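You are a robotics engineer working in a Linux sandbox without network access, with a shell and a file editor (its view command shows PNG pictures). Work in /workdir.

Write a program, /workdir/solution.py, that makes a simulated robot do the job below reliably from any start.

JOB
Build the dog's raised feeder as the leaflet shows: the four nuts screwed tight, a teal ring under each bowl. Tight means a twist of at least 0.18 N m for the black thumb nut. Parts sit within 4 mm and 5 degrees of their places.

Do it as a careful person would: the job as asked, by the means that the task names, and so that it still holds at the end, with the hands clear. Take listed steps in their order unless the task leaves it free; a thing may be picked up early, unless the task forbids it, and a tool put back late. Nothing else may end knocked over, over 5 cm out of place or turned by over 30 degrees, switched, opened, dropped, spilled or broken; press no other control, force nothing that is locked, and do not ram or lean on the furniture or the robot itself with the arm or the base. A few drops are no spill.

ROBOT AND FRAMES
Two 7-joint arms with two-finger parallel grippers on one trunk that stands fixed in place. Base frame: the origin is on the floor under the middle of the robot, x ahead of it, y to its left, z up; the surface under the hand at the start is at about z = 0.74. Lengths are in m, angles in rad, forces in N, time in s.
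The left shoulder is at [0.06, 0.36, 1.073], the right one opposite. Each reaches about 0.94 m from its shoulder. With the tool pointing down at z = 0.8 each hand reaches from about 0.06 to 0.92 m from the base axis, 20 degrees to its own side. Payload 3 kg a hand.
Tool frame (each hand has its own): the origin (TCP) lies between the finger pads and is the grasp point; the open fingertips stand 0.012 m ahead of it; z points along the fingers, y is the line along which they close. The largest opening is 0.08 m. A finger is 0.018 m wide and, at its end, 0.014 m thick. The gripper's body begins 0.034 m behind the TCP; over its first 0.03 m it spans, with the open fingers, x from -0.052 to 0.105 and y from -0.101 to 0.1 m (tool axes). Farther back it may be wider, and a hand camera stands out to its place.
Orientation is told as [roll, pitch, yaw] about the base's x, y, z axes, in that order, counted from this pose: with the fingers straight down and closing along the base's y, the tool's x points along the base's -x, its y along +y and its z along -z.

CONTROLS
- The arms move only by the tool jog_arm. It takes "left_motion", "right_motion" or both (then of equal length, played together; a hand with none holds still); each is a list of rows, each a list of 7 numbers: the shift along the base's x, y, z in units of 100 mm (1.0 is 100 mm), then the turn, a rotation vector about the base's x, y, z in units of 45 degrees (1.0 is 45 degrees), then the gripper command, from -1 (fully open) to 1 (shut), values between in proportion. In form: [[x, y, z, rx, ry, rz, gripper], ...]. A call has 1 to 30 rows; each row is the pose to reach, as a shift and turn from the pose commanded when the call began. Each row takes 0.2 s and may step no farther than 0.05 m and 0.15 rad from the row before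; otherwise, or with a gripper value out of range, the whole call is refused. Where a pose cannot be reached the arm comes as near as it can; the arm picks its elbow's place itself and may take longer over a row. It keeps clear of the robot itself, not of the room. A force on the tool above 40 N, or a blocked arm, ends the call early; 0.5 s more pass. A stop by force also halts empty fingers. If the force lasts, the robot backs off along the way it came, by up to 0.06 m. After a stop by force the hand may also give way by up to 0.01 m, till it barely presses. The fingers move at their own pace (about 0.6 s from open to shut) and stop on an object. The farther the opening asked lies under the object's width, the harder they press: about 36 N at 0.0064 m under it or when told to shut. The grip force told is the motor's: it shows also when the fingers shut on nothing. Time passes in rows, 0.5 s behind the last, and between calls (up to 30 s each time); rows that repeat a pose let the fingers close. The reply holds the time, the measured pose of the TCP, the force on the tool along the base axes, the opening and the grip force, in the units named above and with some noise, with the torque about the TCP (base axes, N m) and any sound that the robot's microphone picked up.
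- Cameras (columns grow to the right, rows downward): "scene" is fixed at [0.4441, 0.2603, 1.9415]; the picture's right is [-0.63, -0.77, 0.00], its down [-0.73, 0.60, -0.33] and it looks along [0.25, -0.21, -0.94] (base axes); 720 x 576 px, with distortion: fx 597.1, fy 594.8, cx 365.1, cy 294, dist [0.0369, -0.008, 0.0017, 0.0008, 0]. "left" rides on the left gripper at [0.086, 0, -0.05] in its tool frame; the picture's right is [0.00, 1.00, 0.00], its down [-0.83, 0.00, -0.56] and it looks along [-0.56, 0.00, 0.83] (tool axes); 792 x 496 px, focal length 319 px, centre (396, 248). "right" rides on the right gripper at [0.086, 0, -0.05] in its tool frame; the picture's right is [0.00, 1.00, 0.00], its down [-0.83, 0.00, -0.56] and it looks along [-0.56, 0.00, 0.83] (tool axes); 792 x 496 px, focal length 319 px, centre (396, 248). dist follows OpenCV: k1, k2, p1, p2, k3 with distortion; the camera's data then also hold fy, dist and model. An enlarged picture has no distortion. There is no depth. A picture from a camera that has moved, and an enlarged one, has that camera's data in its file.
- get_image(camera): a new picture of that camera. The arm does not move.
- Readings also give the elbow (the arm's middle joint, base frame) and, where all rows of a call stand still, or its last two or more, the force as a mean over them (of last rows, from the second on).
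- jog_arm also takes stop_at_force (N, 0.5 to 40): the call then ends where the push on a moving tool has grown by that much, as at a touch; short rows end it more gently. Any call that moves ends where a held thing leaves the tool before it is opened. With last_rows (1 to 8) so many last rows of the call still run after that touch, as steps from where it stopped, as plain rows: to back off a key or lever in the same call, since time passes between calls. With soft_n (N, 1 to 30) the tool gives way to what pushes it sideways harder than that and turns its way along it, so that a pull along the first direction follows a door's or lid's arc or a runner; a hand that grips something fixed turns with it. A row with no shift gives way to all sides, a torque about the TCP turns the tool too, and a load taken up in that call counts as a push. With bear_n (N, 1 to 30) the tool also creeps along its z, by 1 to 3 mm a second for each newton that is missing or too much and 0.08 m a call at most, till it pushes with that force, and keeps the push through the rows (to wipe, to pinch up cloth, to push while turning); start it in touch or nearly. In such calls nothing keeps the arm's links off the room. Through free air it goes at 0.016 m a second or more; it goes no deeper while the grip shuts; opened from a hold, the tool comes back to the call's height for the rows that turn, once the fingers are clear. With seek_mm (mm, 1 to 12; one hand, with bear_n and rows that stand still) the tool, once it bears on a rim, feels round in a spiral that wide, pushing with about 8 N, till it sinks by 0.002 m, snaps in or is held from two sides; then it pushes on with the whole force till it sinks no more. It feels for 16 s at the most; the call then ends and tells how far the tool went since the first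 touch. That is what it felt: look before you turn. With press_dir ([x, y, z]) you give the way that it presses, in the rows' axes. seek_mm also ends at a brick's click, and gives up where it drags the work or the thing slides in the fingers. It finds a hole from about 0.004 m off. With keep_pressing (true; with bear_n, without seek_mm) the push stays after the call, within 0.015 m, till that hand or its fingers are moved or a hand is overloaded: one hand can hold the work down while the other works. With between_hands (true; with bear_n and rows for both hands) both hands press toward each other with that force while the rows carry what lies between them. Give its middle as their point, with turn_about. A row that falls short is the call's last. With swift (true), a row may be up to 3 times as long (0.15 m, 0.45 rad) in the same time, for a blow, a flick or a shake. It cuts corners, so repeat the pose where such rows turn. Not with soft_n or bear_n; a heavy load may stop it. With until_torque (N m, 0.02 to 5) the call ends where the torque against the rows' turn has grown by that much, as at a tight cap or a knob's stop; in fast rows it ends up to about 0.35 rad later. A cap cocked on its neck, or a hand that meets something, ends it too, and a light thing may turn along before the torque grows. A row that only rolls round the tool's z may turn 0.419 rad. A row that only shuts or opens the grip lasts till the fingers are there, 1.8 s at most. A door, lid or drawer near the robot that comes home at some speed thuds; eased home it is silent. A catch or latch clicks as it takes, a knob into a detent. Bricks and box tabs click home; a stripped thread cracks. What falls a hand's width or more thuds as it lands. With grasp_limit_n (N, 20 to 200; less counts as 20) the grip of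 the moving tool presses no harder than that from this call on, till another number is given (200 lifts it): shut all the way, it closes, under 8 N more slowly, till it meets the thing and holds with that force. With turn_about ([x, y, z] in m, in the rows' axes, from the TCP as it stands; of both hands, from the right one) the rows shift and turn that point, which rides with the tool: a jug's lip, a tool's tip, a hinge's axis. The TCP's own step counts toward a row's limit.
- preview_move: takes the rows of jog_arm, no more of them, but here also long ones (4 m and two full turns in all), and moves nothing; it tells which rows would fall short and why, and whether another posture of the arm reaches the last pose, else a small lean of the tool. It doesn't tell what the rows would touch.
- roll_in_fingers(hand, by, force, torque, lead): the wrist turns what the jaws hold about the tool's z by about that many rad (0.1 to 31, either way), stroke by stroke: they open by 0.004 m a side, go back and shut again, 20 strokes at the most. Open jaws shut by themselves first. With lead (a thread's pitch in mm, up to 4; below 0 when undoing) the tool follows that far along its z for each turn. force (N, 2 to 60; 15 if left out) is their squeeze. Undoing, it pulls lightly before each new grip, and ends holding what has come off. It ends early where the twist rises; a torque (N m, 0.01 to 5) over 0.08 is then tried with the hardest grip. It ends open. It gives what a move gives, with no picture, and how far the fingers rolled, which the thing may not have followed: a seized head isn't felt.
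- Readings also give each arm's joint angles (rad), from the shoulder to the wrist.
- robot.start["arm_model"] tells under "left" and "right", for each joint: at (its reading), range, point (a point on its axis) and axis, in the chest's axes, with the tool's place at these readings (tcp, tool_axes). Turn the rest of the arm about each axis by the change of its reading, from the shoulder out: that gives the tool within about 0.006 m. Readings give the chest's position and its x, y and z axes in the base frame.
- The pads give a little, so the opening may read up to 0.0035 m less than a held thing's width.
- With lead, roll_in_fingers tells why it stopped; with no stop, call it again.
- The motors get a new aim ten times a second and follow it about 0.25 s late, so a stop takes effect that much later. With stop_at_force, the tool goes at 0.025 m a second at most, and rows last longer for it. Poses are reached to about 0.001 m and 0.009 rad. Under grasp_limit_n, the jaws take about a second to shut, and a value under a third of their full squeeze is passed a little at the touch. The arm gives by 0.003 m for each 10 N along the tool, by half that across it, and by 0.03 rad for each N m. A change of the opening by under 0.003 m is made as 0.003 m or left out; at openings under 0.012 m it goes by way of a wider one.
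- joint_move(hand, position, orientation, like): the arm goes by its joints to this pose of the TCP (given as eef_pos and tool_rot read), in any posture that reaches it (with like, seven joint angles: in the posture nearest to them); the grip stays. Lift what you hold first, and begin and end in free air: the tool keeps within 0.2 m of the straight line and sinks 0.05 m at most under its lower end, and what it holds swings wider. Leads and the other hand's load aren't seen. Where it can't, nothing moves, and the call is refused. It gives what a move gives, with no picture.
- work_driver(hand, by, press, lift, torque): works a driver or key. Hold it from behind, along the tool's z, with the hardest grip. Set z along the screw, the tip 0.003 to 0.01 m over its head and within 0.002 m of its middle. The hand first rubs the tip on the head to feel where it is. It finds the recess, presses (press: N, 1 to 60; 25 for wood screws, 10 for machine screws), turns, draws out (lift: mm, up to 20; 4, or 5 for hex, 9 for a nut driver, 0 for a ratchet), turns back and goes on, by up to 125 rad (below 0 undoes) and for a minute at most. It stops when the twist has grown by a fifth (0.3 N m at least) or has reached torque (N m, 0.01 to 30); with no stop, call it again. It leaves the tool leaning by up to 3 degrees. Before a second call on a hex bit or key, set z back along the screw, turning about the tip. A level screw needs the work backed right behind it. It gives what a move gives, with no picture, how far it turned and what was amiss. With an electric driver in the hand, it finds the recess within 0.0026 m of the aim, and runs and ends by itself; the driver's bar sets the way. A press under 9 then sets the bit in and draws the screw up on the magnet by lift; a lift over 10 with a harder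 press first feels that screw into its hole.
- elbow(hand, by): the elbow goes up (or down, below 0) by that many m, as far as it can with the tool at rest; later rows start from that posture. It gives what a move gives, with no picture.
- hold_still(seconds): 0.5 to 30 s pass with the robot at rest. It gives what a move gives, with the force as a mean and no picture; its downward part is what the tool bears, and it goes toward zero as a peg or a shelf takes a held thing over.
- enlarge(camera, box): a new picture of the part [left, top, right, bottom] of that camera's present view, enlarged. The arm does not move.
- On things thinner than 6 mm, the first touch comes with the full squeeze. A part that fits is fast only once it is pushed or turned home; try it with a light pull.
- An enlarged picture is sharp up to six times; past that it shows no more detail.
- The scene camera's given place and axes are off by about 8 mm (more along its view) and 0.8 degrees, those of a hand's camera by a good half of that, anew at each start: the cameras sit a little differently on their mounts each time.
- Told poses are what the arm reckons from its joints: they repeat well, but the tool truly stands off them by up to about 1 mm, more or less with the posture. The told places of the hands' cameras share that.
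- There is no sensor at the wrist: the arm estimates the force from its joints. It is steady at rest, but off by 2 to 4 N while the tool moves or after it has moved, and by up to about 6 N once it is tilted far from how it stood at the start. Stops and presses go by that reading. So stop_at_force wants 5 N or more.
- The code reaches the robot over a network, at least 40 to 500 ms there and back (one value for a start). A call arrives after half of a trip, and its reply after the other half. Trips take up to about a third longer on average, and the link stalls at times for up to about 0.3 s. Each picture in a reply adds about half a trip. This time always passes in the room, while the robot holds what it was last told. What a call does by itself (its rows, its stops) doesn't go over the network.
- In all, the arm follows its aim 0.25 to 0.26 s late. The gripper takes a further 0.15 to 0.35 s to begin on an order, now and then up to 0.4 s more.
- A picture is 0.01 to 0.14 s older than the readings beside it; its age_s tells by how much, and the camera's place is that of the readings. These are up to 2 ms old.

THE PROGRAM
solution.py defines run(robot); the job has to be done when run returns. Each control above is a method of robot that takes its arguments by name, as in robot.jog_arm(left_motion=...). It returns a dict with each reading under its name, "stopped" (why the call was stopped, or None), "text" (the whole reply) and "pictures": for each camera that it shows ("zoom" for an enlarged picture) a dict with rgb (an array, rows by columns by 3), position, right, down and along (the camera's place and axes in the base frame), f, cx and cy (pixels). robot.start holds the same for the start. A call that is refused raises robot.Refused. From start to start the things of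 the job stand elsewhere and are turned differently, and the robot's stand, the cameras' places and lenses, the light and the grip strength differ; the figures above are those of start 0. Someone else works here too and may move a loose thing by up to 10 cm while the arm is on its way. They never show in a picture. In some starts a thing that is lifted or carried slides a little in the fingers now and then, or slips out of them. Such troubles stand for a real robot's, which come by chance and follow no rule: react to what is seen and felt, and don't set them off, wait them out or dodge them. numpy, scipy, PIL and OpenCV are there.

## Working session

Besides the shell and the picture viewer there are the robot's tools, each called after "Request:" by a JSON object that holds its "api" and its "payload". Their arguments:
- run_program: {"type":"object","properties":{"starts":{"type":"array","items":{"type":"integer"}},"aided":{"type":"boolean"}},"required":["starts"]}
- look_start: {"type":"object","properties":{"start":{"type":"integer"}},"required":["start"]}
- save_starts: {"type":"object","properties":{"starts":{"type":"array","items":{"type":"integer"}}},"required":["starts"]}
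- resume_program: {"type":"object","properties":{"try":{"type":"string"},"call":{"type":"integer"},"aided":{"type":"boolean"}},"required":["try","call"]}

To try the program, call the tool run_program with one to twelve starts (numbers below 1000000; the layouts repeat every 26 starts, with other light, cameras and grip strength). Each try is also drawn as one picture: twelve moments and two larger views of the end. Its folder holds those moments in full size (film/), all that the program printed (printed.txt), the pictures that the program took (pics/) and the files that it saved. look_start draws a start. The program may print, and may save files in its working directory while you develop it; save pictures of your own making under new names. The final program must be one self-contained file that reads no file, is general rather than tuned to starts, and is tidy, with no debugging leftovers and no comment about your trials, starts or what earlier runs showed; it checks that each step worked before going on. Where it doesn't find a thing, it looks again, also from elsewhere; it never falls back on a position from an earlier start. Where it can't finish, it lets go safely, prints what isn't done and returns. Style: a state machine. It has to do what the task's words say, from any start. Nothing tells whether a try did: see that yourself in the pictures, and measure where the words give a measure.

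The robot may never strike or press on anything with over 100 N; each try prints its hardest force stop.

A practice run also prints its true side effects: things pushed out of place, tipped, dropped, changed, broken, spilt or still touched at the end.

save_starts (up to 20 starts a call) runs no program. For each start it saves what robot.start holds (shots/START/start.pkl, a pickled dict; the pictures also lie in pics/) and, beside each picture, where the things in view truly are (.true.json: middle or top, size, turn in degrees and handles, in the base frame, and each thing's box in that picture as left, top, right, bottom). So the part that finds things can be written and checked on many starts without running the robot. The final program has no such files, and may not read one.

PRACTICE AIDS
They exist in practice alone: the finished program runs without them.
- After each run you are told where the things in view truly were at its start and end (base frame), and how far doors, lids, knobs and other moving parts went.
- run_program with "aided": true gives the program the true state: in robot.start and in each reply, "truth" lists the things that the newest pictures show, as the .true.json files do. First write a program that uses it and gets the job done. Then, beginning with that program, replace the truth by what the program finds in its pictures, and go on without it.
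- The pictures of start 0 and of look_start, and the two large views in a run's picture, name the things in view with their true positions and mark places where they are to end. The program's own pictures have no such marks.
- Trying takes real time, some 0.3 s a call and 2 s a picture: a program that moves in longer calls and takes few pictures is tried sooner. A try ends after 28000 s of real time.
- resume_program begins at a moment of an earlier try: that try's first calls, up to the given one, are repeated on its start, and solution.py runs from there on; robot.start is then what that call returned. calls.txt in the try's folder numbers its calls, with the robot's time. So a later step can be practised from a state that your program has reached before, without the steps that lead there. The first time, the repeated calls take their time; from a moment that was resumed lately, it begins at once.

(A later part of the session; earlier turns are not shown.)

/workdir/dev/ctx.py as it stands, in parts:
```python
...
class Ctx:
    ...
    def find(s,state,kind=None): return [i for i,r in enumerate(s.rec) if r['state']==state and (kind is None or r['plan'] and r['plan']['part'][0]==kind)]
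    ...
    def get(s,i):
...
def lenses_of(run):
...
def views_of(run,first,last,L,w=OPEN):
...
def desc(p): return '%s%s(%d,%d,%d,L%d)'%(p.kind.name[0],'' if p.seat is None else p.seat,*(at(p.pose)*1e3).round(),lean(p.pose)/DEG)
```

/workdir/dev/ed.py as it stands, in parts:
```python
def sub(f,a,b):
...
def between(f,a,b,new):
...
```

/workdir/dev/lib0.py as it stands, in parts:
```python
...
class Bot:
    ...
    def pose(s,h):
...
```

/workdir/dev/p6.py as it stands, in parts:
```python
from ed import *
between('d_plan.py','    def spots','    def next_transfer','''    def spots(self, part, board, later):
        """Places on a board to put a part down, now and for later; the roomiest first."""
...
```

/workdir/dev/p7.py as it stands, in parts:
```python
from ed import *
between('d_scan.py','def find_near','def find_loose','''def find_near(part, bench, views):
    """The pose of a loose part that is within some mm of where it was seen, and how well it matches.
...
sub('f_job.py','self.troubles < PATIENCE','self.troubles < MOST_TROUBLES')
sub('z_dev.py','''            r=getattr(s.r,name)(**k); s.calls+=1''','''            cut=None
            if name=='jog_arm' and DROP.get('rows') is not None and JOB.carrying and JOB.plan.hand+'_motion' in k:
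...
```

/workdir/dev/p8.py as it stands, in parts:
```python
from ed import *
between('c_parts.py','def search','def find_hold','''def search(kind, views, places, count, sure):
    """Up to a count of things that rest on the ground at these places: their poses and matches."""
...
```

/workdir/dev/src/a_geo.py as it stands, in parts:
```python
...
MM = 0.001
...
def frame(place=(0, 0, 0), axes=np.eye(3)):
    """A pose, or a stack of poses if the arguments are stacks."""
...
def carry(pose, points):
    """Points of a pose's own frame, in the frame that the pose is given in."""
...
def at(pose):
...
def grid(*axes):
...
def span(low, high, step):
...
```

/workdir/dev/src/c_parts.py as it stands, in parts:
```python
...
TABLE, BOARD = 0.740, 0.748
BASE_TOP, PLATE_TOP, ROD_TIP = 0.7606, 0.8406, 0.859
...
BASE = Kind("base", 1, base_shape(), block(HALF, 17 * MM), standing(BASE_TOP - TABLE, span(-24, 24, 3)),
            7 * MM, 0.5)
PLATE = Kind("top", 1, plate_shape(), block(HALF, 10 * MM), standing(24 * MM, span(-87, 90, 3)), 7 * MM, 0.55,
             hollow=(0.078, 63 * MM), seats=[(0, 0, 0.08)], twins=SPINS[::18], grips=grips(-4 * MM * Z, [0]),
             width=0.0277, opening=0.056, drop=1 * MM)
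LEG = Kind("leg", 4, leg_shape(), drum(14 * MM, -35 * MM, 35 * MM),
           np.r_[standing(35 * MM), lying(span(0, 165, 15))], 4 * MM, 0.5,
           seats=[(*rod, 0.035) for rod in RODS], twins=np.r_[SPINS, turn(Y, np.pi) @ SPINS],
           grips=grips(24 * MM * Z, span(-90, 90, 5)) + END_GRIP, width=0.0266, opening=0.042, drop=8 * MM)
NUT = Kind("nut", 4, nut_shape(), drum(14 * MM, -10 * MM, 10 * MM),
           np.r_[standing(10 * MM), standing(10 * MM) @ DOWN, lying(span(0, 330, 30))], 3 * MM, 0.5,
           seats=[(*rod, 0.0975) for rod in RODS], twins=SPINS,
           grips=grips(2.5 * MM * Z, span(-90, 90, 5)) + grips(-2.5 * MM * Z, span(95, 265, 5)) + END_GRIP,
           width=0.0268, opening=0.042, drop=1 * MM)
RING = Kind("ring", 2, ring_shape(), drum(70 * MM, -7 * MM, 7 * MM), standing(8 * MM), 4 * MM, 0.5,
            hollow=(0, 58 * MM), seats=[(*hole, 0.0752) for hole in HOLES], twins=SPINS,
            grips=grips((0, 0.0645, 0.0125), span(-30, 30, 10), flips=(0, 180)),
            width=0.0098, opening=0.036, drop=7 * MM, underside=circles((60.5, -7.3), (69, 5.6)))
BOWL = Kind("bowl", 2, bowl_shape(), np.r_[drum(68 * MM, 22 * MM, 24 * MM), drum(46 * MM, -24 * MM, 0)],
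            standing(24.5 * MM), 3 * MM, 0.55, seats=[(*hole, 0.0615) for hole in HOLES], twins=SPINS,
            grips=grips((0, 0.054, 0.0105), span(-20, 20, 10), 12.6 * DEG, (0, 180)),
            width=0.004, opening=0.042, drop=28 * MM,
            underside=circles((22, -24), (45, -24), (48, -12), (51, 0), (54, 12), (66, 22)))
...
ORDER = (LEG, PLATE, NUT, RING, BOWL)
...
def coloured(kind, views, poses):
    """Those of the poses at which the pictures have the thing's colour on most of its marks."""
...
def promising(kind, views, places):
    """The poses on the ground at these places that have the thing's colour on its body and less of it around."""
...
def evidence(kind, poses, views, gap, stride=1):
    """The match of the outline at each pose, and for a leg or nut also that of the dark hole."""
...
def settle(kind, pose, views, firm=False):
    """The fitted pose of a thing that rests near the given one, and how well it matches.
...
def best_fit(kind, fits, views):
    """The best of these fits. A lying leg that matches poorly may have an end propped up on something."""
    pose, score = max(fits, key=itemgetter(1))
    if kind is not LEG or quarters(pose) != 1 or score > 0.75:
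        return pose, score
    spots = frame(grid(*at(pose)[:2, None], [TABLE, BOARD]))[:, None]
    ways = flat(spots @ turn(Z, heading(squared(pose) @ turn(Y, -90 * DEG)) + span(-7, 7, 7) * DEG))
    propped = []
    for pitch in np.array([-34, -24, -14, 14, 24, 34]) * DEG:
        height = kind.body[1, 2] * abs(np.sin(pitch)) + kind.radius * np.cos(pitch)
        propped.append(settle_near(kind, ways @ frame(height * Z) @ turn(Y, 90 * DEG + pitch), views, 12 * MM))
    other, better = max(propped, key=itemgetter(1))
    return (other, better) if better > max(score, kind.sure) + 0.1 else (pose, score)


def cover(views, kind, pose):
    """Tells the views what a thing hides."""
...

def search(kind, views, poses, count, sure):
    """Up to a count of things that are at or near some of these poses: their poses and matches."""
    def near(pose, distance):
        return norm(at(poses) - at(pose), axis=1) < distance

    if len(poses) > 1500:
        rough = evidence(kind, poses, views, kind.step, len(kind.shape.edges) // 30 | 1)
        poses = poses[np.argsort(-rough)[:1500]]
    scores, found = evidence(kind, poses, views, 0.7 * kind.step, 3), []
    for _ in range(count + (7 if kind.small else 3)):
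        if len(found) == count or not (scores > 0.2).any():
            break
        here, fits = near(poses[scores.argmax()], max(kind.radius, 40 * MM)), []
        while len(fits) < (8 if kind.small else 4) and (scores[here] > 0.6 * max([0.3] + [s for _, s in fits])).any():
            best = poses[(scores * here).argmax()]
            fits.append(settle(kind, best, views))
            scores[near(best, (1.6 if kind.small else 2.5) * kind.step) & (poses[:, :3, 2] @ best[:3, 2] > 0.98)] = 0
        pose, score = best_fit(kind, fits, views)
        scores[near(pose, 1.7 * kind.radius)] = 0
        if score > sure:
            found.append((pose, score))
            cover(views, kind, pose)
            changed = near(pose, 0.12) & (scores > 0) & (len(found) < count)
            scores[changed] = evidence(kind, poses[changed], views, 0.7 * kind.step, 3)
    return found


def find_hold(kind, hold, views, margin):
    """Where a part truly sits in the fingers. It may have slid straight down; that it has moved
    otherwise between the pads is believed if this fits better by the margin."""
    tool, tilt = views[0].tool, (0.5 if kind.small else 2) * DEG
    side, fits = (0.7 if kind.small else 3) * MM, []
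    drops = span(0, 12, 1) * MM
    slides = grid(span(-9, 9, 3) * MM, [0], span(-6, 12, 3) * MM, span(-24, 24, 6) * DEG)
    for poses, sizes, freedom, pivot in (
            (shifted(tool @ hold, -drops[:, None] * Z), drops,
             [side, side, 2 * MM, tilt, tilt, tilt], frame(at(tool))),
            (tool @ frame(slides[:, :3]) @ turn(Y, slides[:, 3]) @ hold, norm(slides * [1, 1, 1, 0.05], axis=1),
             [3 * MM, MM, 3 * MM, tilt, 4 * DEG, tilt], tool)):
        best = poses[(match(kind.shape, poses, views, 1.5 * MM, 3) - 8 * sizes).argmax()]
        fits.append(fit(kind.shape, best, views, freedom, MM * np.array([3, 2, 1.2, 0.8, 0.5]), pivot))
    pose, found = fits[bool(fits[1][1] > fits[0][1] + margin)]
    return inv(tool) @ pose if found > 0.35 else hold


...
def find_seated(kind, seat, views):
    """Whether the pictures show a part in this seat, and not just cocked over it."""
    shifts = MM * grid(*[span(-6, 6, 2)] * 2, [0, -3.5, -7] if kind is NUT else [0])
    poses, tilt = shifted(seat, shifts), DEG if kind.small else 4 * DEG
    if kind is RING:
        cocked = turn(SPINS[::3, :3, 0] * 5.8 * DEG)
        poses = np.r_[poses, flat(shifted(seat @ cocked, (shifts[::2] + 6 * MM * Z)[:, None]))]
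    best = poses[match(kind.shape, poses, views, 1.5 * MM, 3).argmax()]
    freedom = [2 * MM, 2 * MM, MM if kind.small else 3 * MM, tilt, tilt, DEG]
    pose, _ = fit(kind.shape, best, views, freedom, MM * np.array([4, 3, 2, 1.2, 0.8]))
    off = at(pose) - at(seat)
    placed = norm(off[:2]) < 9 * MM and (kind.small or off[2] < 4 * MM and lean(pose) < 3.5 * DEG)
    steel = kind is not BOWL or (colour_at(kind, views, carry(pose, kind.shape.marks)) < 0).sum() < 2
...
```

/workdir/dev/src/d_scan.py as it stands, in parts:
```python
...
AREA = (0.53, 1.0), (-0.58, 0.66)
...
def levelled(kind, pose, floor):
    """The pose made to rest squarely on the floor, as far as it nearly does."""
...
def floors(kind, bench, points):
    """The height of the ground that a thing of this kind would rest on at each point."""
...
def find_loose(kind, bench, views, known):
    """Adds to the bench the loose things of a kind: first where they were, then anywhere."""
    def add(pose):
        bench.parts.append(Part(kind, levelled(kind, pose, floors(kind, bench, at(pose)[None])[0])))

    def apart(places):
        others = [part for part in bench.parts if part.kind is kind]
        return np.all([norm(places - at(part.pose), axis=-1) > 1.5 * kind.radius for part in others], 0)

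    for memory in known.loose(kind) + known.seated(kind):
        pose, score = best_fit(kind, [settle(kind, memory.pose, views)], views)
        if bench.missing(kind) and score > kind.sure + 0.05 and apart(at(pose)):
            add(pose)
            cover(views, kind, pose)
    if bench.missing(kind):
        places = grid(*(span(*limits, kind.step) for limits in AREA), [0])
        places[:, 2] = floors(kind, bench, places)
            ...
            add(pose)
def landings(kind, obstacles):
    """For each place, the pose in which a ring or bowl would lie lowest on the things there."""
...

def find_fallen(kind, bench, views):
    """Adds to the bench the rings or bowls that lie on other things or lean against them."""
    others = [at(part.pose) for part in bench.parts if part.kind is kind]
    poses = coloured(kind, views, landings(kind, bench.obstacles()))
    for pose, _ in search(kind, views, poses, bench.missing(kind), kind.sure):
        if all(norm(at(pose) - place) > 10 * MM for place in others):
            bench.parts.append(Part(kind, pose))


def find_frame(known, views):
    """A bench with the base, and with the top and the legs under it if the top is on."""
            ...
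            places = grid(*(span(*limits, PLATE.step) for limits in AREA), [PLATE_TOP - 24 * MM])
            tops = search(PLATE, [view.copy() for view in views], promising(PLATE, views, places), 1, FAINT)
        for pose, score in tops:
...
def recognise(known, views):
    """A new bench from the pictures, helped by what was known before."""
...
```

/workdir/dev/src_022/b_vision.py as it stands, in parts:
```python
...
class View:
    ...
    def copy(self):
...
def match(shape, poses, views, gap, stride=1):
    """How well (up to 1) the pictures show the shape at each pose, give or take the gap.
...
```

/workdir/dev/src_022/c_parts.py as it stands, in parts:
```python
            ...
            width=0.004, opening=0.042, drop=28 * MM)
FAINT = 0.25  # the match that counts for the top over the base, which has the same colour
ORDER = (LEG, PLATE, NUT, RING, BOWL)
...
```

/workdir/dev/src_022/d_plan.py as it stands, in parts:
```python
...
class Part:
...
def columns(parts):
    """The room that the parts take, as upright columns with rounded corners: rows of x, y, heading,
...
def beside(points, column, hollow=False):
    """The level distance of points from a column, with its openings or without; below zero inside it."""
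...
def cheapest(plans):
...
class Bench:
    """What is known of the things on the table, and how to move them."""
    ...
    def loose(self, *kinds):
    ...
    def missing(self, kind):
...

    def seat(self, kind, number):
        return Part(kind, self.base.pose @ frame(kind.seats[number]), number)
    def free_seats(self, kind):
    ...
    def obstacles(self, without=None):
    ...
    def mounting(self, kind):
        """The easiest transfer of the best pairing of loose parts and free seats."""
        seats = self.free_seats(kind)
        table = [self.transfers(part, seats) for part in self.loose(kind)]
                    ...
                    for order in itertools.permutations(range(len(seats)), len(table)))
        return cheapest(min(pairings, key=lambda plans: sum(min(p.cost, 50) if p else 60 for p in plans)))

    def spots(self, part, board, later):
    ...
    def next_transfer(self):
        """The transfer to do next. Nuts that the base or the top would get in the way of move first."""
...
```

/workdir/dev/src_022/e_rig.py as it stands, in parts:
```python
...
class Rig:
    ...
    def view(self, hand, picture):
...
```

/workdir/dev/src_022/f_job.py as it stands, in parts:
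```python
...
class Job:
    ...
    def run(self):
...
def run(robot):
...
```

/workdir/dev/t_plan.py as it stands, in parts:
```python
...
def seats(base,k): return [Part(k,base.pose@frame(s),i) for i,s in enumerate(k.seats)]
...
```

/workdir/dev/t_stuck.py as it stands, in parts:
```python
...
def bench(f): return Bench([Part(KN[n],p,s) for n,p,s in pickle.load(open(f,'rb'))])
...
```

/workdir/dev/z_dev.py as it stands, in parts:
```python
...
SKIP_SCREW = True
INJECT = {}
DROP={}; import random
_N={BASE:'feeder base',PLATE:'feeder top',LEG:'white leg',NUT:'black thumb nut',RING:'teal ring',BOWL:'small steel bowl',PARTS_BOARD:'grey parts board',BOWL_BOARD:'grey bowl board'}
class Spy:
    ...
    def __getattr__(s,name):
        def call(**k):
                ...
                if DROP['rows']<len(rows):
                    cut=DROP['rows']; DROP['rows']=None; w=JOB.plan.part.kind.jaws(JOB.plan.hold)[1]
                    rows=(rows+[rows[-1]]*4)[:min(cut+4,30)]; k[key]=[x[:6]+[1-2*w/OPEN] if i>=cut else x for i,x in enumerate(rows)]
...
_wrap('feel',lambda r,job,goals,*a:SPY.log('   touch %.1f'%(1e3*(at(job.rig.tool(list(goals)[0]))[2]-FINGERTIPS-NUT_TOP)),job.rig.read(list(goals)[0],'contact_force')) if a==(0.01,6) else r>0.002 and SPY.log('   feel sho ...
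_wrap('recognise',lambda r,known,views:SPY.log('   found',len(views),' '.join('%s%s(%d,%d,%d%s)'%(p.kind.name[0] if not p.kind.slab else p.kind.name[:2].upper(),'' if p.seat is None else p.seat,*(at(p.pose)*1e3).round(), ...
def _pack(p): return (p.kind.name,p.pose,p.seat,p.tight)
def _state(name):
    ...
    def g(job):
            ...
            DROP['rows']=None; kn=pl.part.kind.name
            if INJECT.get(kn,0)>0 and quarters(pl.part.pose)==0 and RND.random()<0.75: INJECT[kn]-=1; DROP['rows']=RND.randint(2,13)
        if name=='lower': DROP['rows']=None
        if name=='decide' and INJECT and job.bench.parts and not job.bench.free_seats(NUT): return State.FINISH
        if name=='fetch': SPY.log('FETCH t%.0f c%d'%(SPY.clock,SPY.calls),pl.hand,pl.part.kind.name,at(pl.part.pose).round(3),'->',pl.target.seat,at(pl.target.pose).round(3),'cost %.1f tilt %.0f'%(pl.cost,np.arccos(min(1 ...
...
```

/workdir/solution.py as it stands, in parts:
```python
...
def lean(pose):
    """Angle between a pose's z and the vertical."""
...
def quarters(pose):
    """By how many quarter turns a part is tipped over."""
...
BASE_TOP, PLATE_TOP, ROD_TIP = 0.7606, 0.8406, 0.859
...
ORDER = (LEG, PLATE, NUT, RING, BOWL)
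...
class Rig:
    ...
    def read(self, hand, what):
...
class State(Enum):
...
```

```bash
cd /workdir/dev; export OMP_NUM_THREADS=1 OPENBLAS_NUM_THREADS=1; cat > t_phantom.py <<'E'
# the best false leg / nut / ring / bowl in first surveys, against the weakest true one
from ctx import *
import sys,core
from multiprocessing import Pool
def one(run):
    if run.startswith('022'): V=views_of(run,8,18,lenses_of(run))
    else: C=Ctx(run); V=C.get(C.find('survey')[0])[2][:8]
    got={}; old=core.search
    def spy(kind,views,poses,count,sure):
        r=old(kind,views,poses,count,sure); got.setdefault(kind.name,[]).extend(s for _,s in r); return r
    core.search=spy
    B=recognise(Bench(),V); core.search=old; o=run
    for kind in (LEG,NUT,RING,BOWL):
        if kind.small:
            places = grid(*(span(*limits, kind.step) for limits in AREA), [0]); places[:, 2] = floors(kind, B, places)
            for column in columns(B.loose(BOWL,LEG,NUT)): places = places[beside(places, column) > 10 * MM]
            poses=promising(kind,V,places)
        else: poses=coloured(kind,V,landings(kind,B.obstacles()))
        r=[];
        bf=core.best_fit
        def spy2(*a): x=bf(*a); r.append(x); return x
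        core.best_fit=spy2; search(kind,[v.copy() for v in V],poses,1,2.0); core.best_fit=bf
        p,s=max(r,key=itemgetter(1)) if r else (np.eye(4),0)
        o+=' | %s %.2f / %.2f'%(kind.name[0],min(got[kind.name]),s)+(' '+desc(Part(kind,p)) if s>0.45 else '')
    return o
cv2.setNumThreads(1)
runs=sorted(r.split('/')[-1] for r in glob.glob('/workdir/runs/01[89]_*')+glob.glob('/workdir/runs/022_*'))
for l in Pool(2).imap(one,runs): print(l,flush=True)
E
python - <<'E'
from ed import *
sub('c_parts.py','''    return placed and steel and match(kind.shape, pose[None], views, 1.5 * MM)[0] > (FAINT if kind is PLATE else 0.5)''','''    enough = FAINT if kind in (PLATE, NUT) else 0.5
    return placed and steel and match(kind.shape, pose[None], views, 1.5 * MM)[0] > enough''')
sub('c_parts.py','''FAINT = 0.25  # the match that counts for the top over the base, which has the same colour''','''FAINT = 0.25  # the match that counts for the top over the base, and for a nut tinted by the top's light''')
E
timeout 575 python t_phantom.py
```

```text
018_start107 | l 0.70 / 0.30 | n 0.60 / 0.37 | r 0.77 / 0.97 r(642,-391,753,L5) | b 0.83 / 0.44
018_start115 | l 0.59 / 0.50 l(900,304,750,L90) | n 0.63 / 0.39 | r 0.84 / 0.95 r(633,-413,752,L6) | b 0.80 / 0.63 b(986,176,812,L51)
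018_start116 | l 0.90 / 0.31 | n 0.85 / 0.49 n(873,495,748,L2) | r 0.91 / 0.91 r(667,-98,756,L0) | b 0.88 / 0.44
018_start118 | l 0.74 / 0.45 | n 0.77 / 0.35 | r 0.93 / 0.97 r(696,-416,756,L0) | b 0.81 / 0.73 b(950,593,782,L38)
018_start121 | l 0.78 / 0.61 l(923,326,751,L75) | n 0.77 / 0.49 n(619,486,757,L1) | r 0.93 / 0.98 r(611,-370,755,L0) | b 0.88 / 0.53 b(854,-509,793,L50)
018_start124 | l 0.70 / 0.27 | n 0.54 / 0.41 | r 0.83 / 0.86 r(664,-253,756,L0) | b 0.78 / 0.54 b(966,300,806,L49)
018_start83 | l 0.81 / 0.28 | n 0.82 / 0.40 | r 0.90 / 0.97 r(614,-376,752,L4) | b 0.89 / 0.49 b(989,182,788,L50)
018_start90 | l 0.74 / 0.29 | n 0.63 / 0.42 | r 0.85 / 0.86 r(667,-96,756,L0) | b 0.80 / 0.39
019_start130 | l 0.80 / 0.62 l(927,326,750,L76) | n 0.73 / 0.45 | r 0.92 / 0.93 r(605,-254,756,L0) | b 0.85 / 0.44
019_start133 | l 0.73 / 0.27 | n 0.65 / 0.39 | r 0.87 / 0.97 r(644,-392,752,L5) | b 0.84 / 0.68 b(907,644,779,L36)
019_start138 | l 0.79 / 0.47 l(897,302,752,L88) | n 0.69 / 0.41 | r 0.87 / 0.98 r(638,-408,753,L6) | b 0.87 / 0.61 b(875,595,781,L37)
019_start144 | l 0.81 / 0.52 l(973,323,752,L90) | n 0.84 / 0.45 n(918,541,760,L1) | r 0.92 / 0.96 r(699,-416,755,L0) | b 0.83 / 0.45 b(667,-214,763,L3)
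019_start150 | l 0.81 / 0.45 l(879,-243,752,L90) | n 0.63 / 0.46 n(888,500,756,L1) | r 0.90 / 0.95 r(667,-98,756,L0) | b 0.69 / 0.50 b(981,278,808,L48)
019_start153 | l 0.90 / 0.54 l(932,428,753,L90) | n 0.85 / 0.46 n(752,623,759,L1) | r 0.91 / 0.93 r(656,-278,756,L1) | b 0.88 / 0.43
022_start158 | l 0.76 / 0.34 | n 0.79 / 0.40 | r 0.89 / 0.96 r(638,-437,755,L0) | b 0.88 / 0.46 b(833,-489,819,L1)
022_start160 | l 0.73 / 0.39 | n 0.70 / 0.39 | r 0.89 / 0.95 r(666,-353,754,L0) | b 0.85 / 0.50 b(657,-335,774,L12)
022_start165 | l 0.66 / 0.37 | n 0.59 / 0.37 | r 0.85 / 0.96 r(656,-414,756,L0) | b 0.86 / 0.43
```

```bash
cd /workdir/dev; export OMP_NUM_THREADS=1 OPENBLAS_NUM_THREADS=1; pkill -f t_phantom; python - <<'E'
from ed import *
between('c_parts.py','def search(','def find_hold(','''def search(kind, views, poses, count, sure):
    """The best fits, up to a count, of things that are at or near some of these poses.
    For a leg or nut it goes on past a fair match, in case there is a better one."""
    def near(pose, distance):
        return norm(at(poses) - at(pose), axis=1) < distance

    views = [view.copy() for view in views]
    if len(poses) > 1500:
        rough = evidence(kind, poses, views, kind.step, len(kind.shape.edges) // 30 | 1)
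        poses = poses[np.argsort(-rough)[:1500]]
    scores, found = evidence(kind, poses, views, 0.7 * kind.step, 3), []
    for _ in range(count + (7 if kind.small else 3)):
        if sum(score > sure + 0.15 * kind.small for _, score in found) == count or not (scores > 0.2).any():
            break
        here, fits = near(poses[scores.argmax()], max(kind.radius, 40 * MM)), []
        while len(fits) < (8 if kind.small else 4) and (scores[here] > 0.6 * max([0.3] + [s for _, s in fits])).any():
            best = poses[(scores * here).argmax()]
            fits.append(settle(kind, best, views))
            scores[near(best, (1.6 if kind.small else 2.5) * kind.step) & (poses[:, :3, 2] @ best[:3, 2] > 0.98)] = 0
        pose, score = best_fit(kind, fits, views)
        scores[near(pose, 1.7 * kind.radius)] = 0
        if score > sure:
            found.append((pose, score))
            cover(views, kind, pose)
            changed = near(pose, 0.12) & (scores > 0) & (count > 1)
            scores[changed] = evidence(kind, poses[changed], views, 0.7 * kind.step, 3)
    return sorted(found, key=itemgetter(1), reverse=True)[:count]


''')
sub('c_parts.py','''    return (other, better) if better > max(score, kind.sure) + 0.1 else (pose, score)''','''    possible = carry(other, kind.body)[:, 2].min() > TABLE - 5 * MM
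    return (other, better) if possible and better > max(score, kind.sure) + 0.1 else (pose, score)''')
sub('d_scan.py','''        bench.parts.append(Part(kind, levelled(kind, pose, floors(kind, bench, at(pose)[None])[0])))
''','''        bench.parts.append(Part(kind, levelled(kind, pose, floors(kind, bench, at(pose)[None])[0])))
        cover(views, kind, pose)
''')
sub('d_scan.py','''            add(pose)
            cover(views, kind, pose)
''','''            add(pose)
''')
sub('d_scan.py','search(PLATE, [view.copy() for view in views], promising','search(PLATE, views, promising')
between('d_scan.py','def find_fallen(','def find_frame(','''def find_fallen(kind, bench, views):
    """Adds to the bench the rings or bowls that lie on other things or lean against them."""
    poses = coloured(kind, views, landings(kind, bench.obstacles()))
    poses = poses[bench.apart(kind, poses, 18 * MM)]
    for pose, _ in search(kind, views, poses, bench.missing(kind), kind.sure + 0.1):
        if bench.apart(kind, pose, 10 * MM):
            bench.parts.append(Part(kind, pose))


''')
between('d_scan.py','    def apart(places):','    for memory in','')
sub('d_scan.py','score > kind.sure + 0.05 and apart(at(pose)):','score > kind.sure + 0.05 and bench.apart(kind, pose, 21 * MM):')
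sub('d_plan.py','''    def seat(self, kind, number):''','''    def apart(self, kind, poses, distance):
        """Whether each pose is farther than this from all known things of its kind."""
        places = np.reshape([at(part.pose) for part in self.parts if part.kind is kind], (-1, 3))
        return (norm(at(poses)[..., None, :] - places, axis=-1) > distance).all(-1)

    def seat(self, kind, number):''')
E
sed -n '/^def find_loose/,/^def landings/p' src/d_scan.py
cat > t_fall.py <<'E'
from ctx import *
import time
run='022_start158'; L=lenses_of(run); V=views_of(run,423,433,L)
K=Bench([Part(BASE,frame((.739,.039,BASE_TOP)))])
for k in (LEG,PLATE,NUT): K.parts+=K.free_seats(k)
t=time.time(); N=recognise(K,[v.copy() for v in V]); print(len(V),time.time()-t,[desc(p) for p in N.parts])
pl=N.next_transfer(); print(pl.hand,pl.cost,desc(pl.part),desc(pl.target))
t=time.time(); N=recognise(N,V); print(len(V),time.time()-t,[desc(p) for p in N.parts])
E
python t_fall.py; timeout 450 python t_rec.py | cut -c1-120
```

```text
def find_loose(kind, bench, views, known):
    """Adds to the bench the loose things of a kind: first where they were, then anywhere."""
    def add(pose):
        bench.parts.append(Part(kind, levelled(kind, pose, floors(kind, bench, at(pose)[None])[0])))
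        cover(views, kind, pose)

    for memory in known.loose(kind) + known.seated(kind):
        pose, score = best_fit(kind, [settle(kind, memory.pose, views)], views)
        if bench.missing(kind) and score > kind.sure + 0.05 and bench.apart(kind, pose, 21 * MM):
            add(pose)
    if bench.missing(kind):
        places = grid(*(span(*limits, kind.step) for limits in AREA), [0])
        places[:, 2] = floors(kind, bench, places)
        if kind is PLATE:
            places = np.r_[places, places - 13 * MM * Z]
        solid = (BASE, PARTS_BOARD) if kind.slab else (BOWL, LEG, NUT, kind)
        for column in columns(bench.loose(*solid) + bench.seated(*solid)):
            places = places[beside(places, column) > 10 * MM]
        for pose, _ in search(kind, views, promising(kind, views, places), bench.missing(kind), kind.sure):
            add(pose)


def landings(kind, obstacles):
8 12.110998630523682 ['b(738,40,761,L0)', 'l0(667,200,796,L0)', 'l1(807,201,796,L0)', 'l2(669,-120,796,L0)', 'l3(809,-119,796,L0)', 't0(738,40,841,L0)', 'r1(738,-38,836,L0)', 'n0(667,200,858,L0)', 'n1(807,201,858,L0)', 'n2(669,-120,858,L0)', 'n3(809,-119,858,L0)', 'b(880,-494,772,L0)', 'b(871,-269,772,L0)', 'p(763,385,748,L0)', 'b(745,-346,748,L0)', 'r(759,122,850,L0)']
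left 2.8306622448921566 r(759,122,850,L0) r0(737,118,836,L0)
8 3.09507417678833 ['b(738,40,761,L0)', 'l0(667,200,796,L0)', 'l1(807,201,796,L0)', 'l2(669,-120,796,L0)', 'l3(809,-119,796,L0)', 't0(738,40,841,L0)', 'r1(738,-38,836,L0)', 'n0(667,200,858,L0)', 'n1(807,201,858,L0)', 'n2(669,-120,858,L0)', 'n3(809,-119,858,L0)', 'b(880,-494,772,L0)', 'b(871,-269,772,L0)', 'r(759,122,850,L0)', 'p(764,385,748,L0)', 'b(745,-346,748,L0)']
011_start31 24s 2s 16 1 1 2 2 1 1 4 1 | 16 1 1 2 2 1 1 4 1
011_start37 25s 2s 16 1 1 1 2 0 2 3 2 | 16 1 1 1 2 0 2 3 2
011_start40 23s 2s 16 2 2 4 2 2 3 3 3 | 16 2 2 2 2 2 3 3 3
011_start46 26s 2s 16 2 1 3 2 1 3 4 2 | 16 2 1 4 2 1 1 4 2
013_start53 31s 3s 16 1 1 1 1 1 0 1 1 | 16 1 1 1 1 0 0 1 1
013_start55 31s 3s 16 4 1 4 3 1 2 6 5 | 16 4 1 4 3 1 2 6 5
013_start57 30s 3s 16 1 1 2 2 0 0 2 2 | 16 1 1 2 2 0 0 2 2
013_start58 49s 2s 16 1 0 1 2 0 1 2 2 | 16 1 1 1 2 0 1 2 2
013_start60 29s 3s 16 2 1 3 3 1 2 2 3 | 16 2 1 3 3 1 2 2 3
013_start64 30s 2s 16 1 1 2 2 1 2 1 2 | 16 1 1 2 2 1 2 1 2
013_start66 31s 3s 16 2 1 3 2 1 2 3 2 | 16 2 1 3 2 1 1 3 2
013_start71 31s 3s 16 2 3 3 3 2 3 4 3 | 16 2 3 3 3 2 3 4 3
013_start72 31s 3s 16 1 1 1 1 1 1 3 2 | 16 1 1 2 1 1 1 3 2
013_start73 48s 3s 16 2 0 3 2 0 2 1 1 | 16 2 0 3 2 0 2 1 1
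013_start75 33s 3s 16 1 1 2 2 1 1 3 1 | 16 1 1 2 2 1 1 3 1
013_start77 29s 3s 16 1 1 1 2 1 1 1 2 | 16 1 1 1 2 1 1 2 2
```

```bash
cd /workdir/dev; export OMP_NUM_THREADS=1 OPENBLAS_NUM_THREADS=1; python - <<'E'
from ed import *
sub('d_plan.py','''        """The easiest transfer of the best pairing of loose parts and free seats."""''','''        """The easiest transfer of the best pairing of loose parts and free seats.
        What lies on the frame goes first."""''')
sub('d_plan.py','''        return cheapest(min(pairings, key=lambda plans: sum(min(p.cost, 50) if p else 60 for p in plans)))
''','''        plans = min(pairings, key=lambda plans: sum(min(plan.cost, 50) if plan else 60 for plan in plans))
        high = [plan for plan in plans if plan and at(plan.part.pose)[2] > PLATE_TOP - 25 * MM]
        return cheapest(high or plans)
''')
sub('z_dev.py',"""if INJECT.get(kn,0)>0 and quarters(pl.part.pose)==0 and RND.random()<0.75: INJECT[kn]-=1; DROP['rows']=RND.randint(2,13)""","""if INJECT.get(kn,0)>0 and quarters(pl.part.pose)==0 and RND.random()<0.85 and at(pl.part.pose)[2]<0.8: DROP['rows']=RND.randint(*{'ring':(12,25),'bowl':(12,27),'top':(5,28)}.get(kn,(4,20)))""")
sub('z_dev.py',"cut=DROP['rows']; DROP['rows']=None;","cut=DROP['rows']; DROP['rows']=None; INJECT[JOB.plan.part.kind.name]-=1;")
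sub('z_dev.py',"if name=='decide' and INJECT and job.bench.parts and not job.bench.free_seats(NUT): return State.FINISH","if name=='decide' and INJECT and job.bench.parts and not any(job.bench.free_seats(k) for k in ORDER[:1+max(i for i,k in enumerate(ORDER) if k.name in INJECT)]): return State.FINISH")
sub('z_dev.py',"for p in r.loose(LEG,NUT) if lean(p.pose)>.01]","for p in r.loose(*ORDER) if lean(p.pose)>(.01 if p.kind.small else .2) or at(p.pose)[2]>.79]")
sub('z_dev.py',"if t['name'] in(_N[LEG],_N[NUT]) and t['tilt']>3]","if t['name'] in [_N[k] for k in ORDER] and t['tilt']>3]")
E
cat > build.sh <<'E'
#!/bin/bash
# build.sh final | dev ["{'ring':2}"] | skip ["{'leg':2,'nut':2}"]
cd /workdir
cat dev/src/*.py > solution.py
I=${2:-"{}"}
case $1 in
 dev) sed "s/^SKIP_SCREW = True/SKIP_SCREW = False/;s/^INJECT = {}/INJECT = $I/" dev/z_dev.py >> solution.py;;
 skip) sed "s/^INJECT = {}/INJECT = $I/" dev/z_dev.py >> solution.py;;
esac
python -m pyflakes solution.py 2>/dev/null; python -c "import ast;ast.parse(open('/workdir/solution.py').read())"; wc -l solution.py
E
./build.sh dev "{'ring':3,'bowl':3}"; grep -n "^INJECT\|^SKIP" ../solution.py; (python fake.py 0 | tail -1 & python fake.py 13 0.04 | tail -1; wait) | cut -c1-250
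```

```text
1826 solution.py
1745:SKIP_SCREW = False
1746:INJECT = {'ring':3,'bowl':3}
0 calls 314 troubles 1 [] {'CAL': 1, 'SUR': 3, 'DEC': 25, 'FET': 15, 'CAR': 15, 'LOW': 15, 'REL': 15, 'DRA': 1, 'TIG': 7, 'REC': 1, 'FIN': 1}
13 calls 504 troubles 15 [] {'CAL': 1, 'SUR': 16, 'DEC': 36, 'FET': 20, 'CAR': 20, 'LOW': 20, 'REL': 13, 'REC': 15, 'DRA': 1, 'TIG': 13, 'FIN': 1}
```

Request:
{"api": "run_program", "payload": {"starts": [171,180], "aided": true}}

```text
start 171: the program ran to its end; ended at 1580 s after 488 calls; force stops 0; side effects: none; picture: runs/023_start171/film.png
truly, at the start (base frame, m): feeder base middle [0.765, 0.085, 0.8], turned -90.0 degrees; feeder top middle [0.763, 0.483, 0.767], turned 0.0 degrees; white leg middle [0.903, 0.35, 0.783], turned 180.0 degrees; white leg middle [0.582, 0.17, 0.775], turned -37.0 degrees; white leg middle [0.932, 0.302, 0.783], turned -173.0 degrees; white leg middle [0.62, 0.115, 0.775], turned 21.0 degrees; teal ring middle [0.667, -0.197, 0.755], turned 90.0 degrees; small steel bowl middle [0.823, -0.197, 0.772], turned 90.0 degrees; teal ring middle [0.631, -0.371, 0.755], turned -7.0 degrees; small steel bowl middle [0.862, -0.416, 0.772], turned -61.0 degrees; black thumb nut middle [0.723, 0.35, 0.758], turned 180.0 degrees; black thumb nut middle [0.557, 0.325, 0.75], turned -145.0 degrees; black thumb nut middle [0.643, 0.35, 0.758], turned 180.0 degrees; black thumb nut middle [0.591, 0.238, 0.75], turned -153.0 degrees; grey bowl board middle [0.745, -0.275, 0.744], turned -90.0 degrees; grey parts board middle [0.763, 0.435, 0.751], turned 0.0 degrees
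truly, at the end (base frame, m): feeder base middle [0.734, 0.078, 0.8], turned -92.0 degrees; feeder top middle [0.733, 0.079, 0.836], turned 88.0 degrees; white leg middle [0.811, 0.235, 0.796], turned -176.0 degrees; white leg middle [0.67, 0.241, 0.796], turned -28.0 degrees; white leg middle [0.657, -0.078, 0.796], turned 155.0 degrees; white leg middle [0.798, -0.084, 0.796], turned 1.0 degrees; teal ring middle [0.73, 0.0, 0.836], turned 102.0 degrees; small steel bowl middle [0.741, -0.007, 0.851], turned 124.0 degrees; teal ring middle [0.737, 0.157, 0.836], turned 127.0 degrees; small steel bowl middle [0.862, -0.416, 0.772], turned -61.0 degrees; black thumb nut middle [0.81, 0.235, 0.851], turned 179.0 degrees; black thumb nut middle [0.671, 0.241, 0.851], turned -175.0 degrees; black thumb nut middle [0.657, -0.078, 0.851], turned 128.0 degrees; black thumb nut middle [0.797, -0.084, 0.851], turned -154.0 degrees
carry: injected drop
release: the ring does not sit in its place
carry: injected drop
carry: injected drop
Not found: 1 ring(s)
Not found: 1 bowl(s)
Not done: 1 ring(s) not in place
Not done: 2 bowl(s) not in place

start 180: the program ran to its end; ended at 1587 s after 513 calls; force stops 0; side effects: none; picture: runs/023_start180/film.png
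truly, at the start (base frame, m): feeder base middle [0.765, 0.085, 0.8], turned -90.0 degrees; feeder top middle [0.774, 0.498, 0.767], turned -2.0 degrees; white leg middle [0.908, 0.36, 0.783], turned 178.0 degrees; white leg middle [0.843, 0.351, 0.783], turned -5.0 degrees; white leg middle [0.944, 0.225, 0.775], turned -131.0 degrees; white leg middle [0.772, 0.33, 0.783], turned 178.0 degrees; teal ring middle [0.667, -0.197, 0.755], turned 90.0 degrees; small steel bowl middle [0.85, -0.194, 0.772], turned -6.0 degrees; teal ring middle [0.605, -0.413, 0.753], turned -81.0 degrees; small steel bowl middle [0.812, -0.405, 0.772], turned 44.0 degrees; black thumb nut middle [0.618, 0.076, 0.75], turned 46.0 degrees; black thumb nut middle [0.563, 0.099, 0.75], turned 61.0 degrees; black thumb nut middle [0.614, 0.211, 0.75], turned -99.0 degrees; black thumb nut middle [0.626, 0.36, 0.758], turned -155.0 degrees; grey bowl board middle [0.745, -0.275, 0.744], turned -90.0 degrees; grey parts board middle [0.772, 0.45, 0.751], turned -2.0 degrees
truly, at the end (base frame, m): feeder base middle [0.728, 0.081, 0.8], turned -92.0 degrees; feeder top middle [0.728, 0.081, 0.836], turned 88.0 degrees; white leg middle [0.805, 0.238, 0.796], turned 156.0 degrees; white leg middle [0.652, -0.076, 0.796], turned -36.0 degrees; white leg middle [0.791, -0.082, 0.796], turned -159.0 degrees; white leg middle [0.664, 0.243, 0.796], turned 158.0 degrees; teal ring middle [0.725, 0.005, 0.836], turned 98.0 degrees; small steel bowl middle [0.85, -0.194, 0.772], turned -6.0 degrees; teal ring middle [0.732, 0.159, 0.836], turned -74.0 degrees; small steel bowl middle [0.728, -0.01, 0.853], turned 70.0 degrees; black thumb nut middle [0.804, 0.238, 0.851], turned 36.0 degrees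; black thumb nut middle [0.664, 0.243, 0.851], turned 50.0 degrees; black thumb nut middle [0.792, -0.082, 0.851], turned -140.0 degrees; black thumb nut middle [0.652, -0.076, 0.851], turned 155.0 degrees
release: the leg does not sit in its place
carry: injected drop
carry: injected drop
carry: injected drop
carry: injected drop
Not found: 1 ring(s)
Not found: 1 bowl(s)
Not done: 1 ring(s) not in place
Not done: 2 bowl(s) not in place
```

```bash
cd /workdir/runs; for r in $(ls -d 023_*); do echo == $r; grep -n "TROUBLE\|DROPPED\|^END\|CRASH\|odd: \[(\|true: \[(" $r/log.txt | cut -c1-200; grep "| " $r/log.txt | grep -v "as much as was asked\|rose to the torque" | cut -c1-260 | head -30; done
```

```text
== 023_start171
133:   DROPPED at [ 0.653 -0.104  0.959]
134:TROUBLE carry injected drop t1291 c336
138:   odd: [('ring', 'err [ 1.7 -1.  -0.3] tilt 11/11.6')] 
139:   true: [('tea', [665, -250, 768], 11)]
147:TROUBLE release the ring does not sit in its place t1342 c367
151:   odd: [('ring', 'err [ 1.2 -0.6  0.4] tilt 6/5.5')] 
152:   true: [('tea', [731, 2, 843], 6)]
162:   DROPPED at [ 0.75 -0.06  0.96]
163:TROUBLE carry injected drop t1413 c408
168:   odd: [('ring', 'err [ 0.6 -0.6  0.2] tilt 9/8.5')] 
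169:   true: [('tea', [729, -5, 846], 9)]
179:   DROPPED at [ 0.748 -0.051  0.924]
180:TROUBLE carry injected drop t1478 c449
186:   true: [('sma', [741, -7, 851], 25)]
190:   true: [('sma', [741, -7, 851], 25)]
194:   true: [('sma', [741, -7, 851], 25)]
196:END t1580 c488 ['1 ring(s) not in place', '2 bowl(s) not in place'] troubles 4 elbows {'left': [0.21, 0.44, 1.08], 'right': [-0.4, -0.12, 1.12]}
   hold leg 0.79 moved [ 0.1 -0.   0.1] rot [ 0.2 -0.   0. ] err [0.6 0.2 0.4] tilt 0/0.2 | planned err [0.7 0.2 0.5] tilt 0/0.3
   hold leg 0.62 moved [ 0.6 -0.1 -0.1] rot [ 0.   0.1 -0. ] err [ 2.1 -0.6  0.4] tilt 0/0.3 | planned err [ 2.6 -0.3  0.5] tilt 0/0.2
     | 59 jog_arm the right tool went since the first touch: [-0.0051, -0.0086, -0.0004] {'r': ([0.8327, -0.0843, 0.8249], [1.9, 5.8, 11.6])}
   hold leg 0.48 moved [-0.3  0.  -0.3] rot [ 0.   0.2 -0. ] err [0.7 0.2 0.5] tilt 0/0.2 | planned err [0.6 0.3 0. ] tilt 0/0.2
     | 83 jog_arm the left tool went since the first touch: [0.0017, -0.0015, -0.0001] ; stopped in row 3 (left hand): it sank and bears again, or is held from two sides; the commanded pose is now th {'l': ([0.8441, 0.2355, 0.8248], [1.1, 0.0, 1.0])}
   hold leg 0.8 moved [ 0.4 -0.   0.2] rot [ 0.  0. -0.] err [0.5 0.9 1. ] tilt 0/0.3 | planned err [0.8 0.8 1.4] tilt 0/0.2
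     | 119 jog_arm the left tool went since the first touch: [-0.0035, 0.0014, -0.0014] ; stopped in row 3 (left hand): it sank and bears again, or is held from two sides; the commanded pose is now th {'l': ([0.6579, -0.0769, 0.8208], [0.7, -3.0, 0.2])}
   hold top 0.91 moved [-1.2  0.1 -0.2] rot [ 0.  -0.1  0.1] err [0.8 0.8 0.7] tilt 0/0.1 dyaw 0.2 | planned err [-0.5  0.7  0.5] tilt 0/0.1 dyaw 0.2
     | 141 jog_arm the left tool went since the first touch: [-0.0015, 0.0002, -0.0065] ; stopped in row 3 (left hand): it sank and bears again, or is held from two sides; the commanded pose is now th {'l': ([0.7338, 0.0792, 0.8368], [-0.1, -0.1, -2.5])}
   hold nut 0.9 moved [-0.4  0.1 -0.8] rot [-0. -0.  0.] err [0.5 0.3 0.5] tilt 0/0.1 | planned err [ 0.4  0.7 -0.3] tilt 0/0.1
     | 162 jog_arm the left tool went since the first touch: [0.0001, -0.0006, -0.0104] ; stopped in row 3 (left hand): it sank and bears again, or is held from two sides; the commanded pose is now th {'l': ([0.6585, -0.0778, 0.8664], [-0.9, -0.6, -0.4])}
     | 174 roll_in_fingers fingers rolled: 17.977 ; strokes: 7 {'r': ([0.6587, -0.0776, 0.8615], [-0.9, 0.3, 1.4])}
     | 175 roll_in_fingers fingers rolled: 15.708 ; strokes: 6 {'r': ([0.6591, -0.0781, 0.8595], [0.4, 0.4, 2.0])}
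     | 176 roll_in_fingers fingers rolled: 4.102 ; strokes: 4 ; stopped: it turns too hard, or the strokes slip, at about 0.34 N m {'r': ([0.6595, -0.0785, 0.8592], [-0.9, 1.6, 0.1])}
   hold nut 0.63 moved [-0.2  0.  -0.8] rot [ 0.1  0.1 -0. ] err [0.8 0.5 1.2] tilt 0/0.2 | planned err [0.6 0.6 0.4] tilt 0/0.1
     | 212 roll_in_fingers fingers rolled: 19.199 ; strokes: 7 {'l': ([0.8138, 0.2358, 0.8601], [0.3, -0.8, 0.3])}
     | 213 roll_in_fingers fingers rolled: 15.708 ; strokes: 6 {'l': ([0.8132, 0.2361, 0.8574], [0.8, 0.2, 0.2])}
   hold nut 0.46 moved [-0.4  0.1  0.4] rot [ 0. -0.  0.] err [0.6 0.4 0.1] tilt 0/0.3 | planned err [0.3 0.3 0.6] tilt 0/0.3
     | 249 roll_in_fingers fingers rolled: 19.548 ; strokes: 7 {'l': ([0.6729, 0.2429, 0.8594], [-0.3, -0.1, -1.3])}
     | 250 roll_in_fingers fingers rolled: 15.708 ; strokes: 6 {'l': ([0.6725, 0.2436, 0.857], [0.2, -2.1, -0.3])}
   hold nut 0.95 moved [ 0.6  0.  -0.4] rot [-0.1 -0.1  0. ] err [ 3.  -0.3 -0.3] tilt 0/0.3 | planned err [ 3.7 -0.2 -0.6] tilt 0/0.4
     | 288 roll_in_fingers fingers rolled: 17.453 ; strokes: 7 {'r': ([0.7977, -0.0849, 0.8608], [-0.7, 1.1, 1.8])}
     | 289 roll_in_fingers fingers rolled: 15.882 ; strokes: 6 {'r': ([0.7974, -0.085, 0.8587], [-0.2, 1.0, 1.3])}
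   hold ring 0.81 moved [-0.5  0.5  0.8] rot [ 0.1  0.  -0.2] err [ 2.5 -0.6  0.5] tilt 1/0.3 | planned err [ 2.5 -1.3  1.3] tilt 1/0.3
   hold ring 0.79 moved [-0.5 -0.6  0.6] rot [-0.3 -0.1  0.2] err [-0.   0.6  0.3] tilt 1/0.6 | planned err [0.2 1.3 1. ] tilt 1/0.3
   hold ring 0.83 moved [-1.  -0.9  1.5] rot [ 1.4 -0.5  0.3] err [ 2.  -1.2 -0.3] tilt 2/1.8 | planned err [ 0.7 -0.6  1.2] tilt 2/0.3
== 023_start180
7:   true: [('tea', [605, -413, 753], 5)]
56:TROUBLE release the leg does not sit in its place t289 c161
65:   true: [('tea', [605, -413, 753], 5)]
147:   DROPPED at [ 0.672 -0.037  0.96 ]
148:TROUBLE carry injected drop t1328 c384
153:   true: [('tea', [637, -257, 766], 10)]
156:   DROPPED at [0.674 0.129 0.96 ]
157:TROUBLE carry injected drop t1367 c407
161:   odd: [('ring', 'err [ 0.9 -0.8  0.1] tilt 12/11.6')] 
162:   true: [('tea', [738, 158, 846], 12)]
173:   DROPPED at [ 0.746 -0.058  0.908]
174:TROUBLE carry injected drop t1439 c449
184:   DROPPED at [ 0.742 -0.049  0.923]
185:TROUBLE carry injected drop t1482 c474
191:   true: [('sma', [728, -10, 853], 33)]
195:   true: [('sma', [728, -10, 853], 33)]
199:   true: [('sma', [728, -10, 853], 33)]
201:END t1587 c513 ['1 ring(s) not in place', '2 bowl(s) not in place'] troubles 5 elbows {'left': [0.14, 0.48, 1.03], 'right': [-0.4, -0.15, 1.12]}
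   hold nut 0.66 moved [0.1 0.1 0.6] rot [-0.  -0.1 -0. ] err [ 1.1 -0.5 -0.3] tilt 1/0.6 | planned err [ 1.2 -0.6  0.3] tilt 1/0.4
   hold nut 0.85 moved [-0.3 -0.1  0.8] rot [-0.1 -0.   0. ] err [ 0.2 -1.4  0.7] tilt 0/0.0 | planned err [-0.3 -1.3  1.4] tilt 0/0.1
   hold leg 0.82 moved [0.7 0.1 0.5] rot [-0.2  0.2 -0. ] err [0.4 0.5 0.6] tilt 0/0.4 | planned err [1.  0.2 1.1] tilt 0/0.2
     | 77 jog_arm the left tool went since the first touch: [0.0023, 0.0045, 0.0] ; stopped in row 3 (left hand): it sank and bears again, or is held from two sides; the commanded pose is now th {'l': ([0.6989, 0.2488, 0.8251], [-1.5, 0.7, 0.5])}
   hold leg 0.81 moved [ 0.3  0.3 -0.1] rot [ 0.  -0.2 -0. ] err [0.8 0.1 0.5] tilt 0/0.2 | planned err [ 0.7 -0.3  0.5] tilt 0/0.3
     | 99 jog_arm the left tool went since the first touch: [0.0011, 0.0017, 0.0] ; stopped in row 3 (left hand): it sank and bears again, or is held from two sides; the commanded pose is now th {'l': ([0.6949, -0.0693, 0.8254], [-1.2, 0.3, -1.8])}
   hold leg 0.63 moved [-0.   0.1 -0.1] rot [-0.   0.1  0. ] err [0.5 0.1 0.3] tilt 0/0.2 | planned err [0.5 0.  0.2] tilt 0/0.1
   hold leg 0.99 moved [ 0.2 -0.2 -0.5] rot [ 0.2  0.1 -0.2] err [ 0.3  0.3 -0.3] tilt 0/0.1 | planned err [ 0.7  0.  -0.5] tilt 0/0.3
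     | 156 jog_arm the left tool went since the first touch: [-0.0046, -0.0084, -0.0006] {'l': ([0.7927, -0.0803, 0.8252], [6.9, -3.2, 2.4])}
   hold top 0.79 moved [-0.2  0.   0.8] rot [ 0.1 -0.  -0. ] err [0.6 0.  0.2] tilt 0/0.3 dyaw -0.3 | planned err [0.3 0.1 1. ] tilt 0/0.3 dyaw -0.3
   hold nut 0.5 moved [-0.1  0.1  0.2] rot [-0.  -0.2 -0. ] err [ 0.8 -0.2 -0.6] tilt 0/0.6 | planned err [ 0.6 -0.3 -0.3] tilt 0/0.4
     | 223 roll_in_fingers fingers rolled: 19.548 ; strokes: 7 {'l': ([0.6657, 0.2458, 0.8589], [-1.0, 0.8, 0.3])}
     | 224 roll_in_fingers fingers rolled: 15.708 ; strokes: 6 {'l': ([0.6652, 0.2454, 0.8559], [-1.9, -0.4, 0.0])}
   hold nut 0.95 moved [ 0.1 -0.   0.1] rot [ 0.  0. -0.] err [ 0.5 -0.5 -0.3] tilt 0/0.3 | planned err [ 0.5 -0.6 -0.2] tilt 0/0.3
     | 261 roll_in_fingers fingers rolled: 17.977 ; strokes: 7 {'r': ([0.6536, -0.0746, 0.8612], [-1.6, 0.0, -1.3])}
     | 262 roll_in_fingers fingers rolled: 15.708 ; strokes: 6 {'r': ([0.6541, -0.0747, 0.8577], [-1.3, -0.5, -0.8])}
   hold nut 0.72 moved [ 0.2 -0.1  0.3] rot [ 0.  -0.1 -0. ] err [ 1.3 -0.8 -0.4] tilt 0/0.4 | planned err [ 1.5 -0.7 -0.1] tilt 0/0.3
     | 287 jog_arm the right tool went since the first touch: [0.0004, -0.0005, -0.0001] ; stopped in row 3 (right hand): it sank and bears again, or is held from two sides; the commanded pose is now t {'r': ([0.7947, -0.0802, 0.8668], [0.8, 3.1, 0.3])}
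     | 298 roll_in_fingers fingers rolled: 17.628 ; strokes: 7 {'r': ([0.793, -0.0812, 0.8614], [-0.8, -0.1, -1.2])}
     | 299 roll_in_fingers fingers rolled: 15.708 ; strokes: 6 {'r': ([0.7936, -0.0815, 0.8579], [-1.1, -1.5, -0.9])}
     | 300 roll_in_fingers fingers rolled: 7.383 ; strokes: 8 {'r': ([0.7935, -0.0818, 0.857], [-0.5, -1.7, -0.4])}
   hold nut 0.61 moved [ 0.  -0.   1.2] rot [ 0.  -0.1 -0. ] err [ 0.8 -0.8 -0.8] tilt 0/0.4 | planned err [ 0.8 -0.8  0.4] tilt 0/0.3
     | 337 roll_in_fingers fingers rolled: 19.199 ; strokes: 7 {'l': ([0.805, 0.2373, 0.8603], [0.7, -0.5, -2.0])}
     | 338 roll_in_fingers fingers rolled: 15.882 ; strokes: 6 {'l': ([0.8043, 0.2379, 0.8575], [0.5, -0.7, -2.2])}
   hold ring 0.8 moved [-0.9  0.7  1. ] rot [ 0.3 -0.2 -0.3] err [ 0.9  0.1 -0. ] tilt 0/0.6 | planned err [-0.1  0.6  1. ] tilt 0/0.3
```

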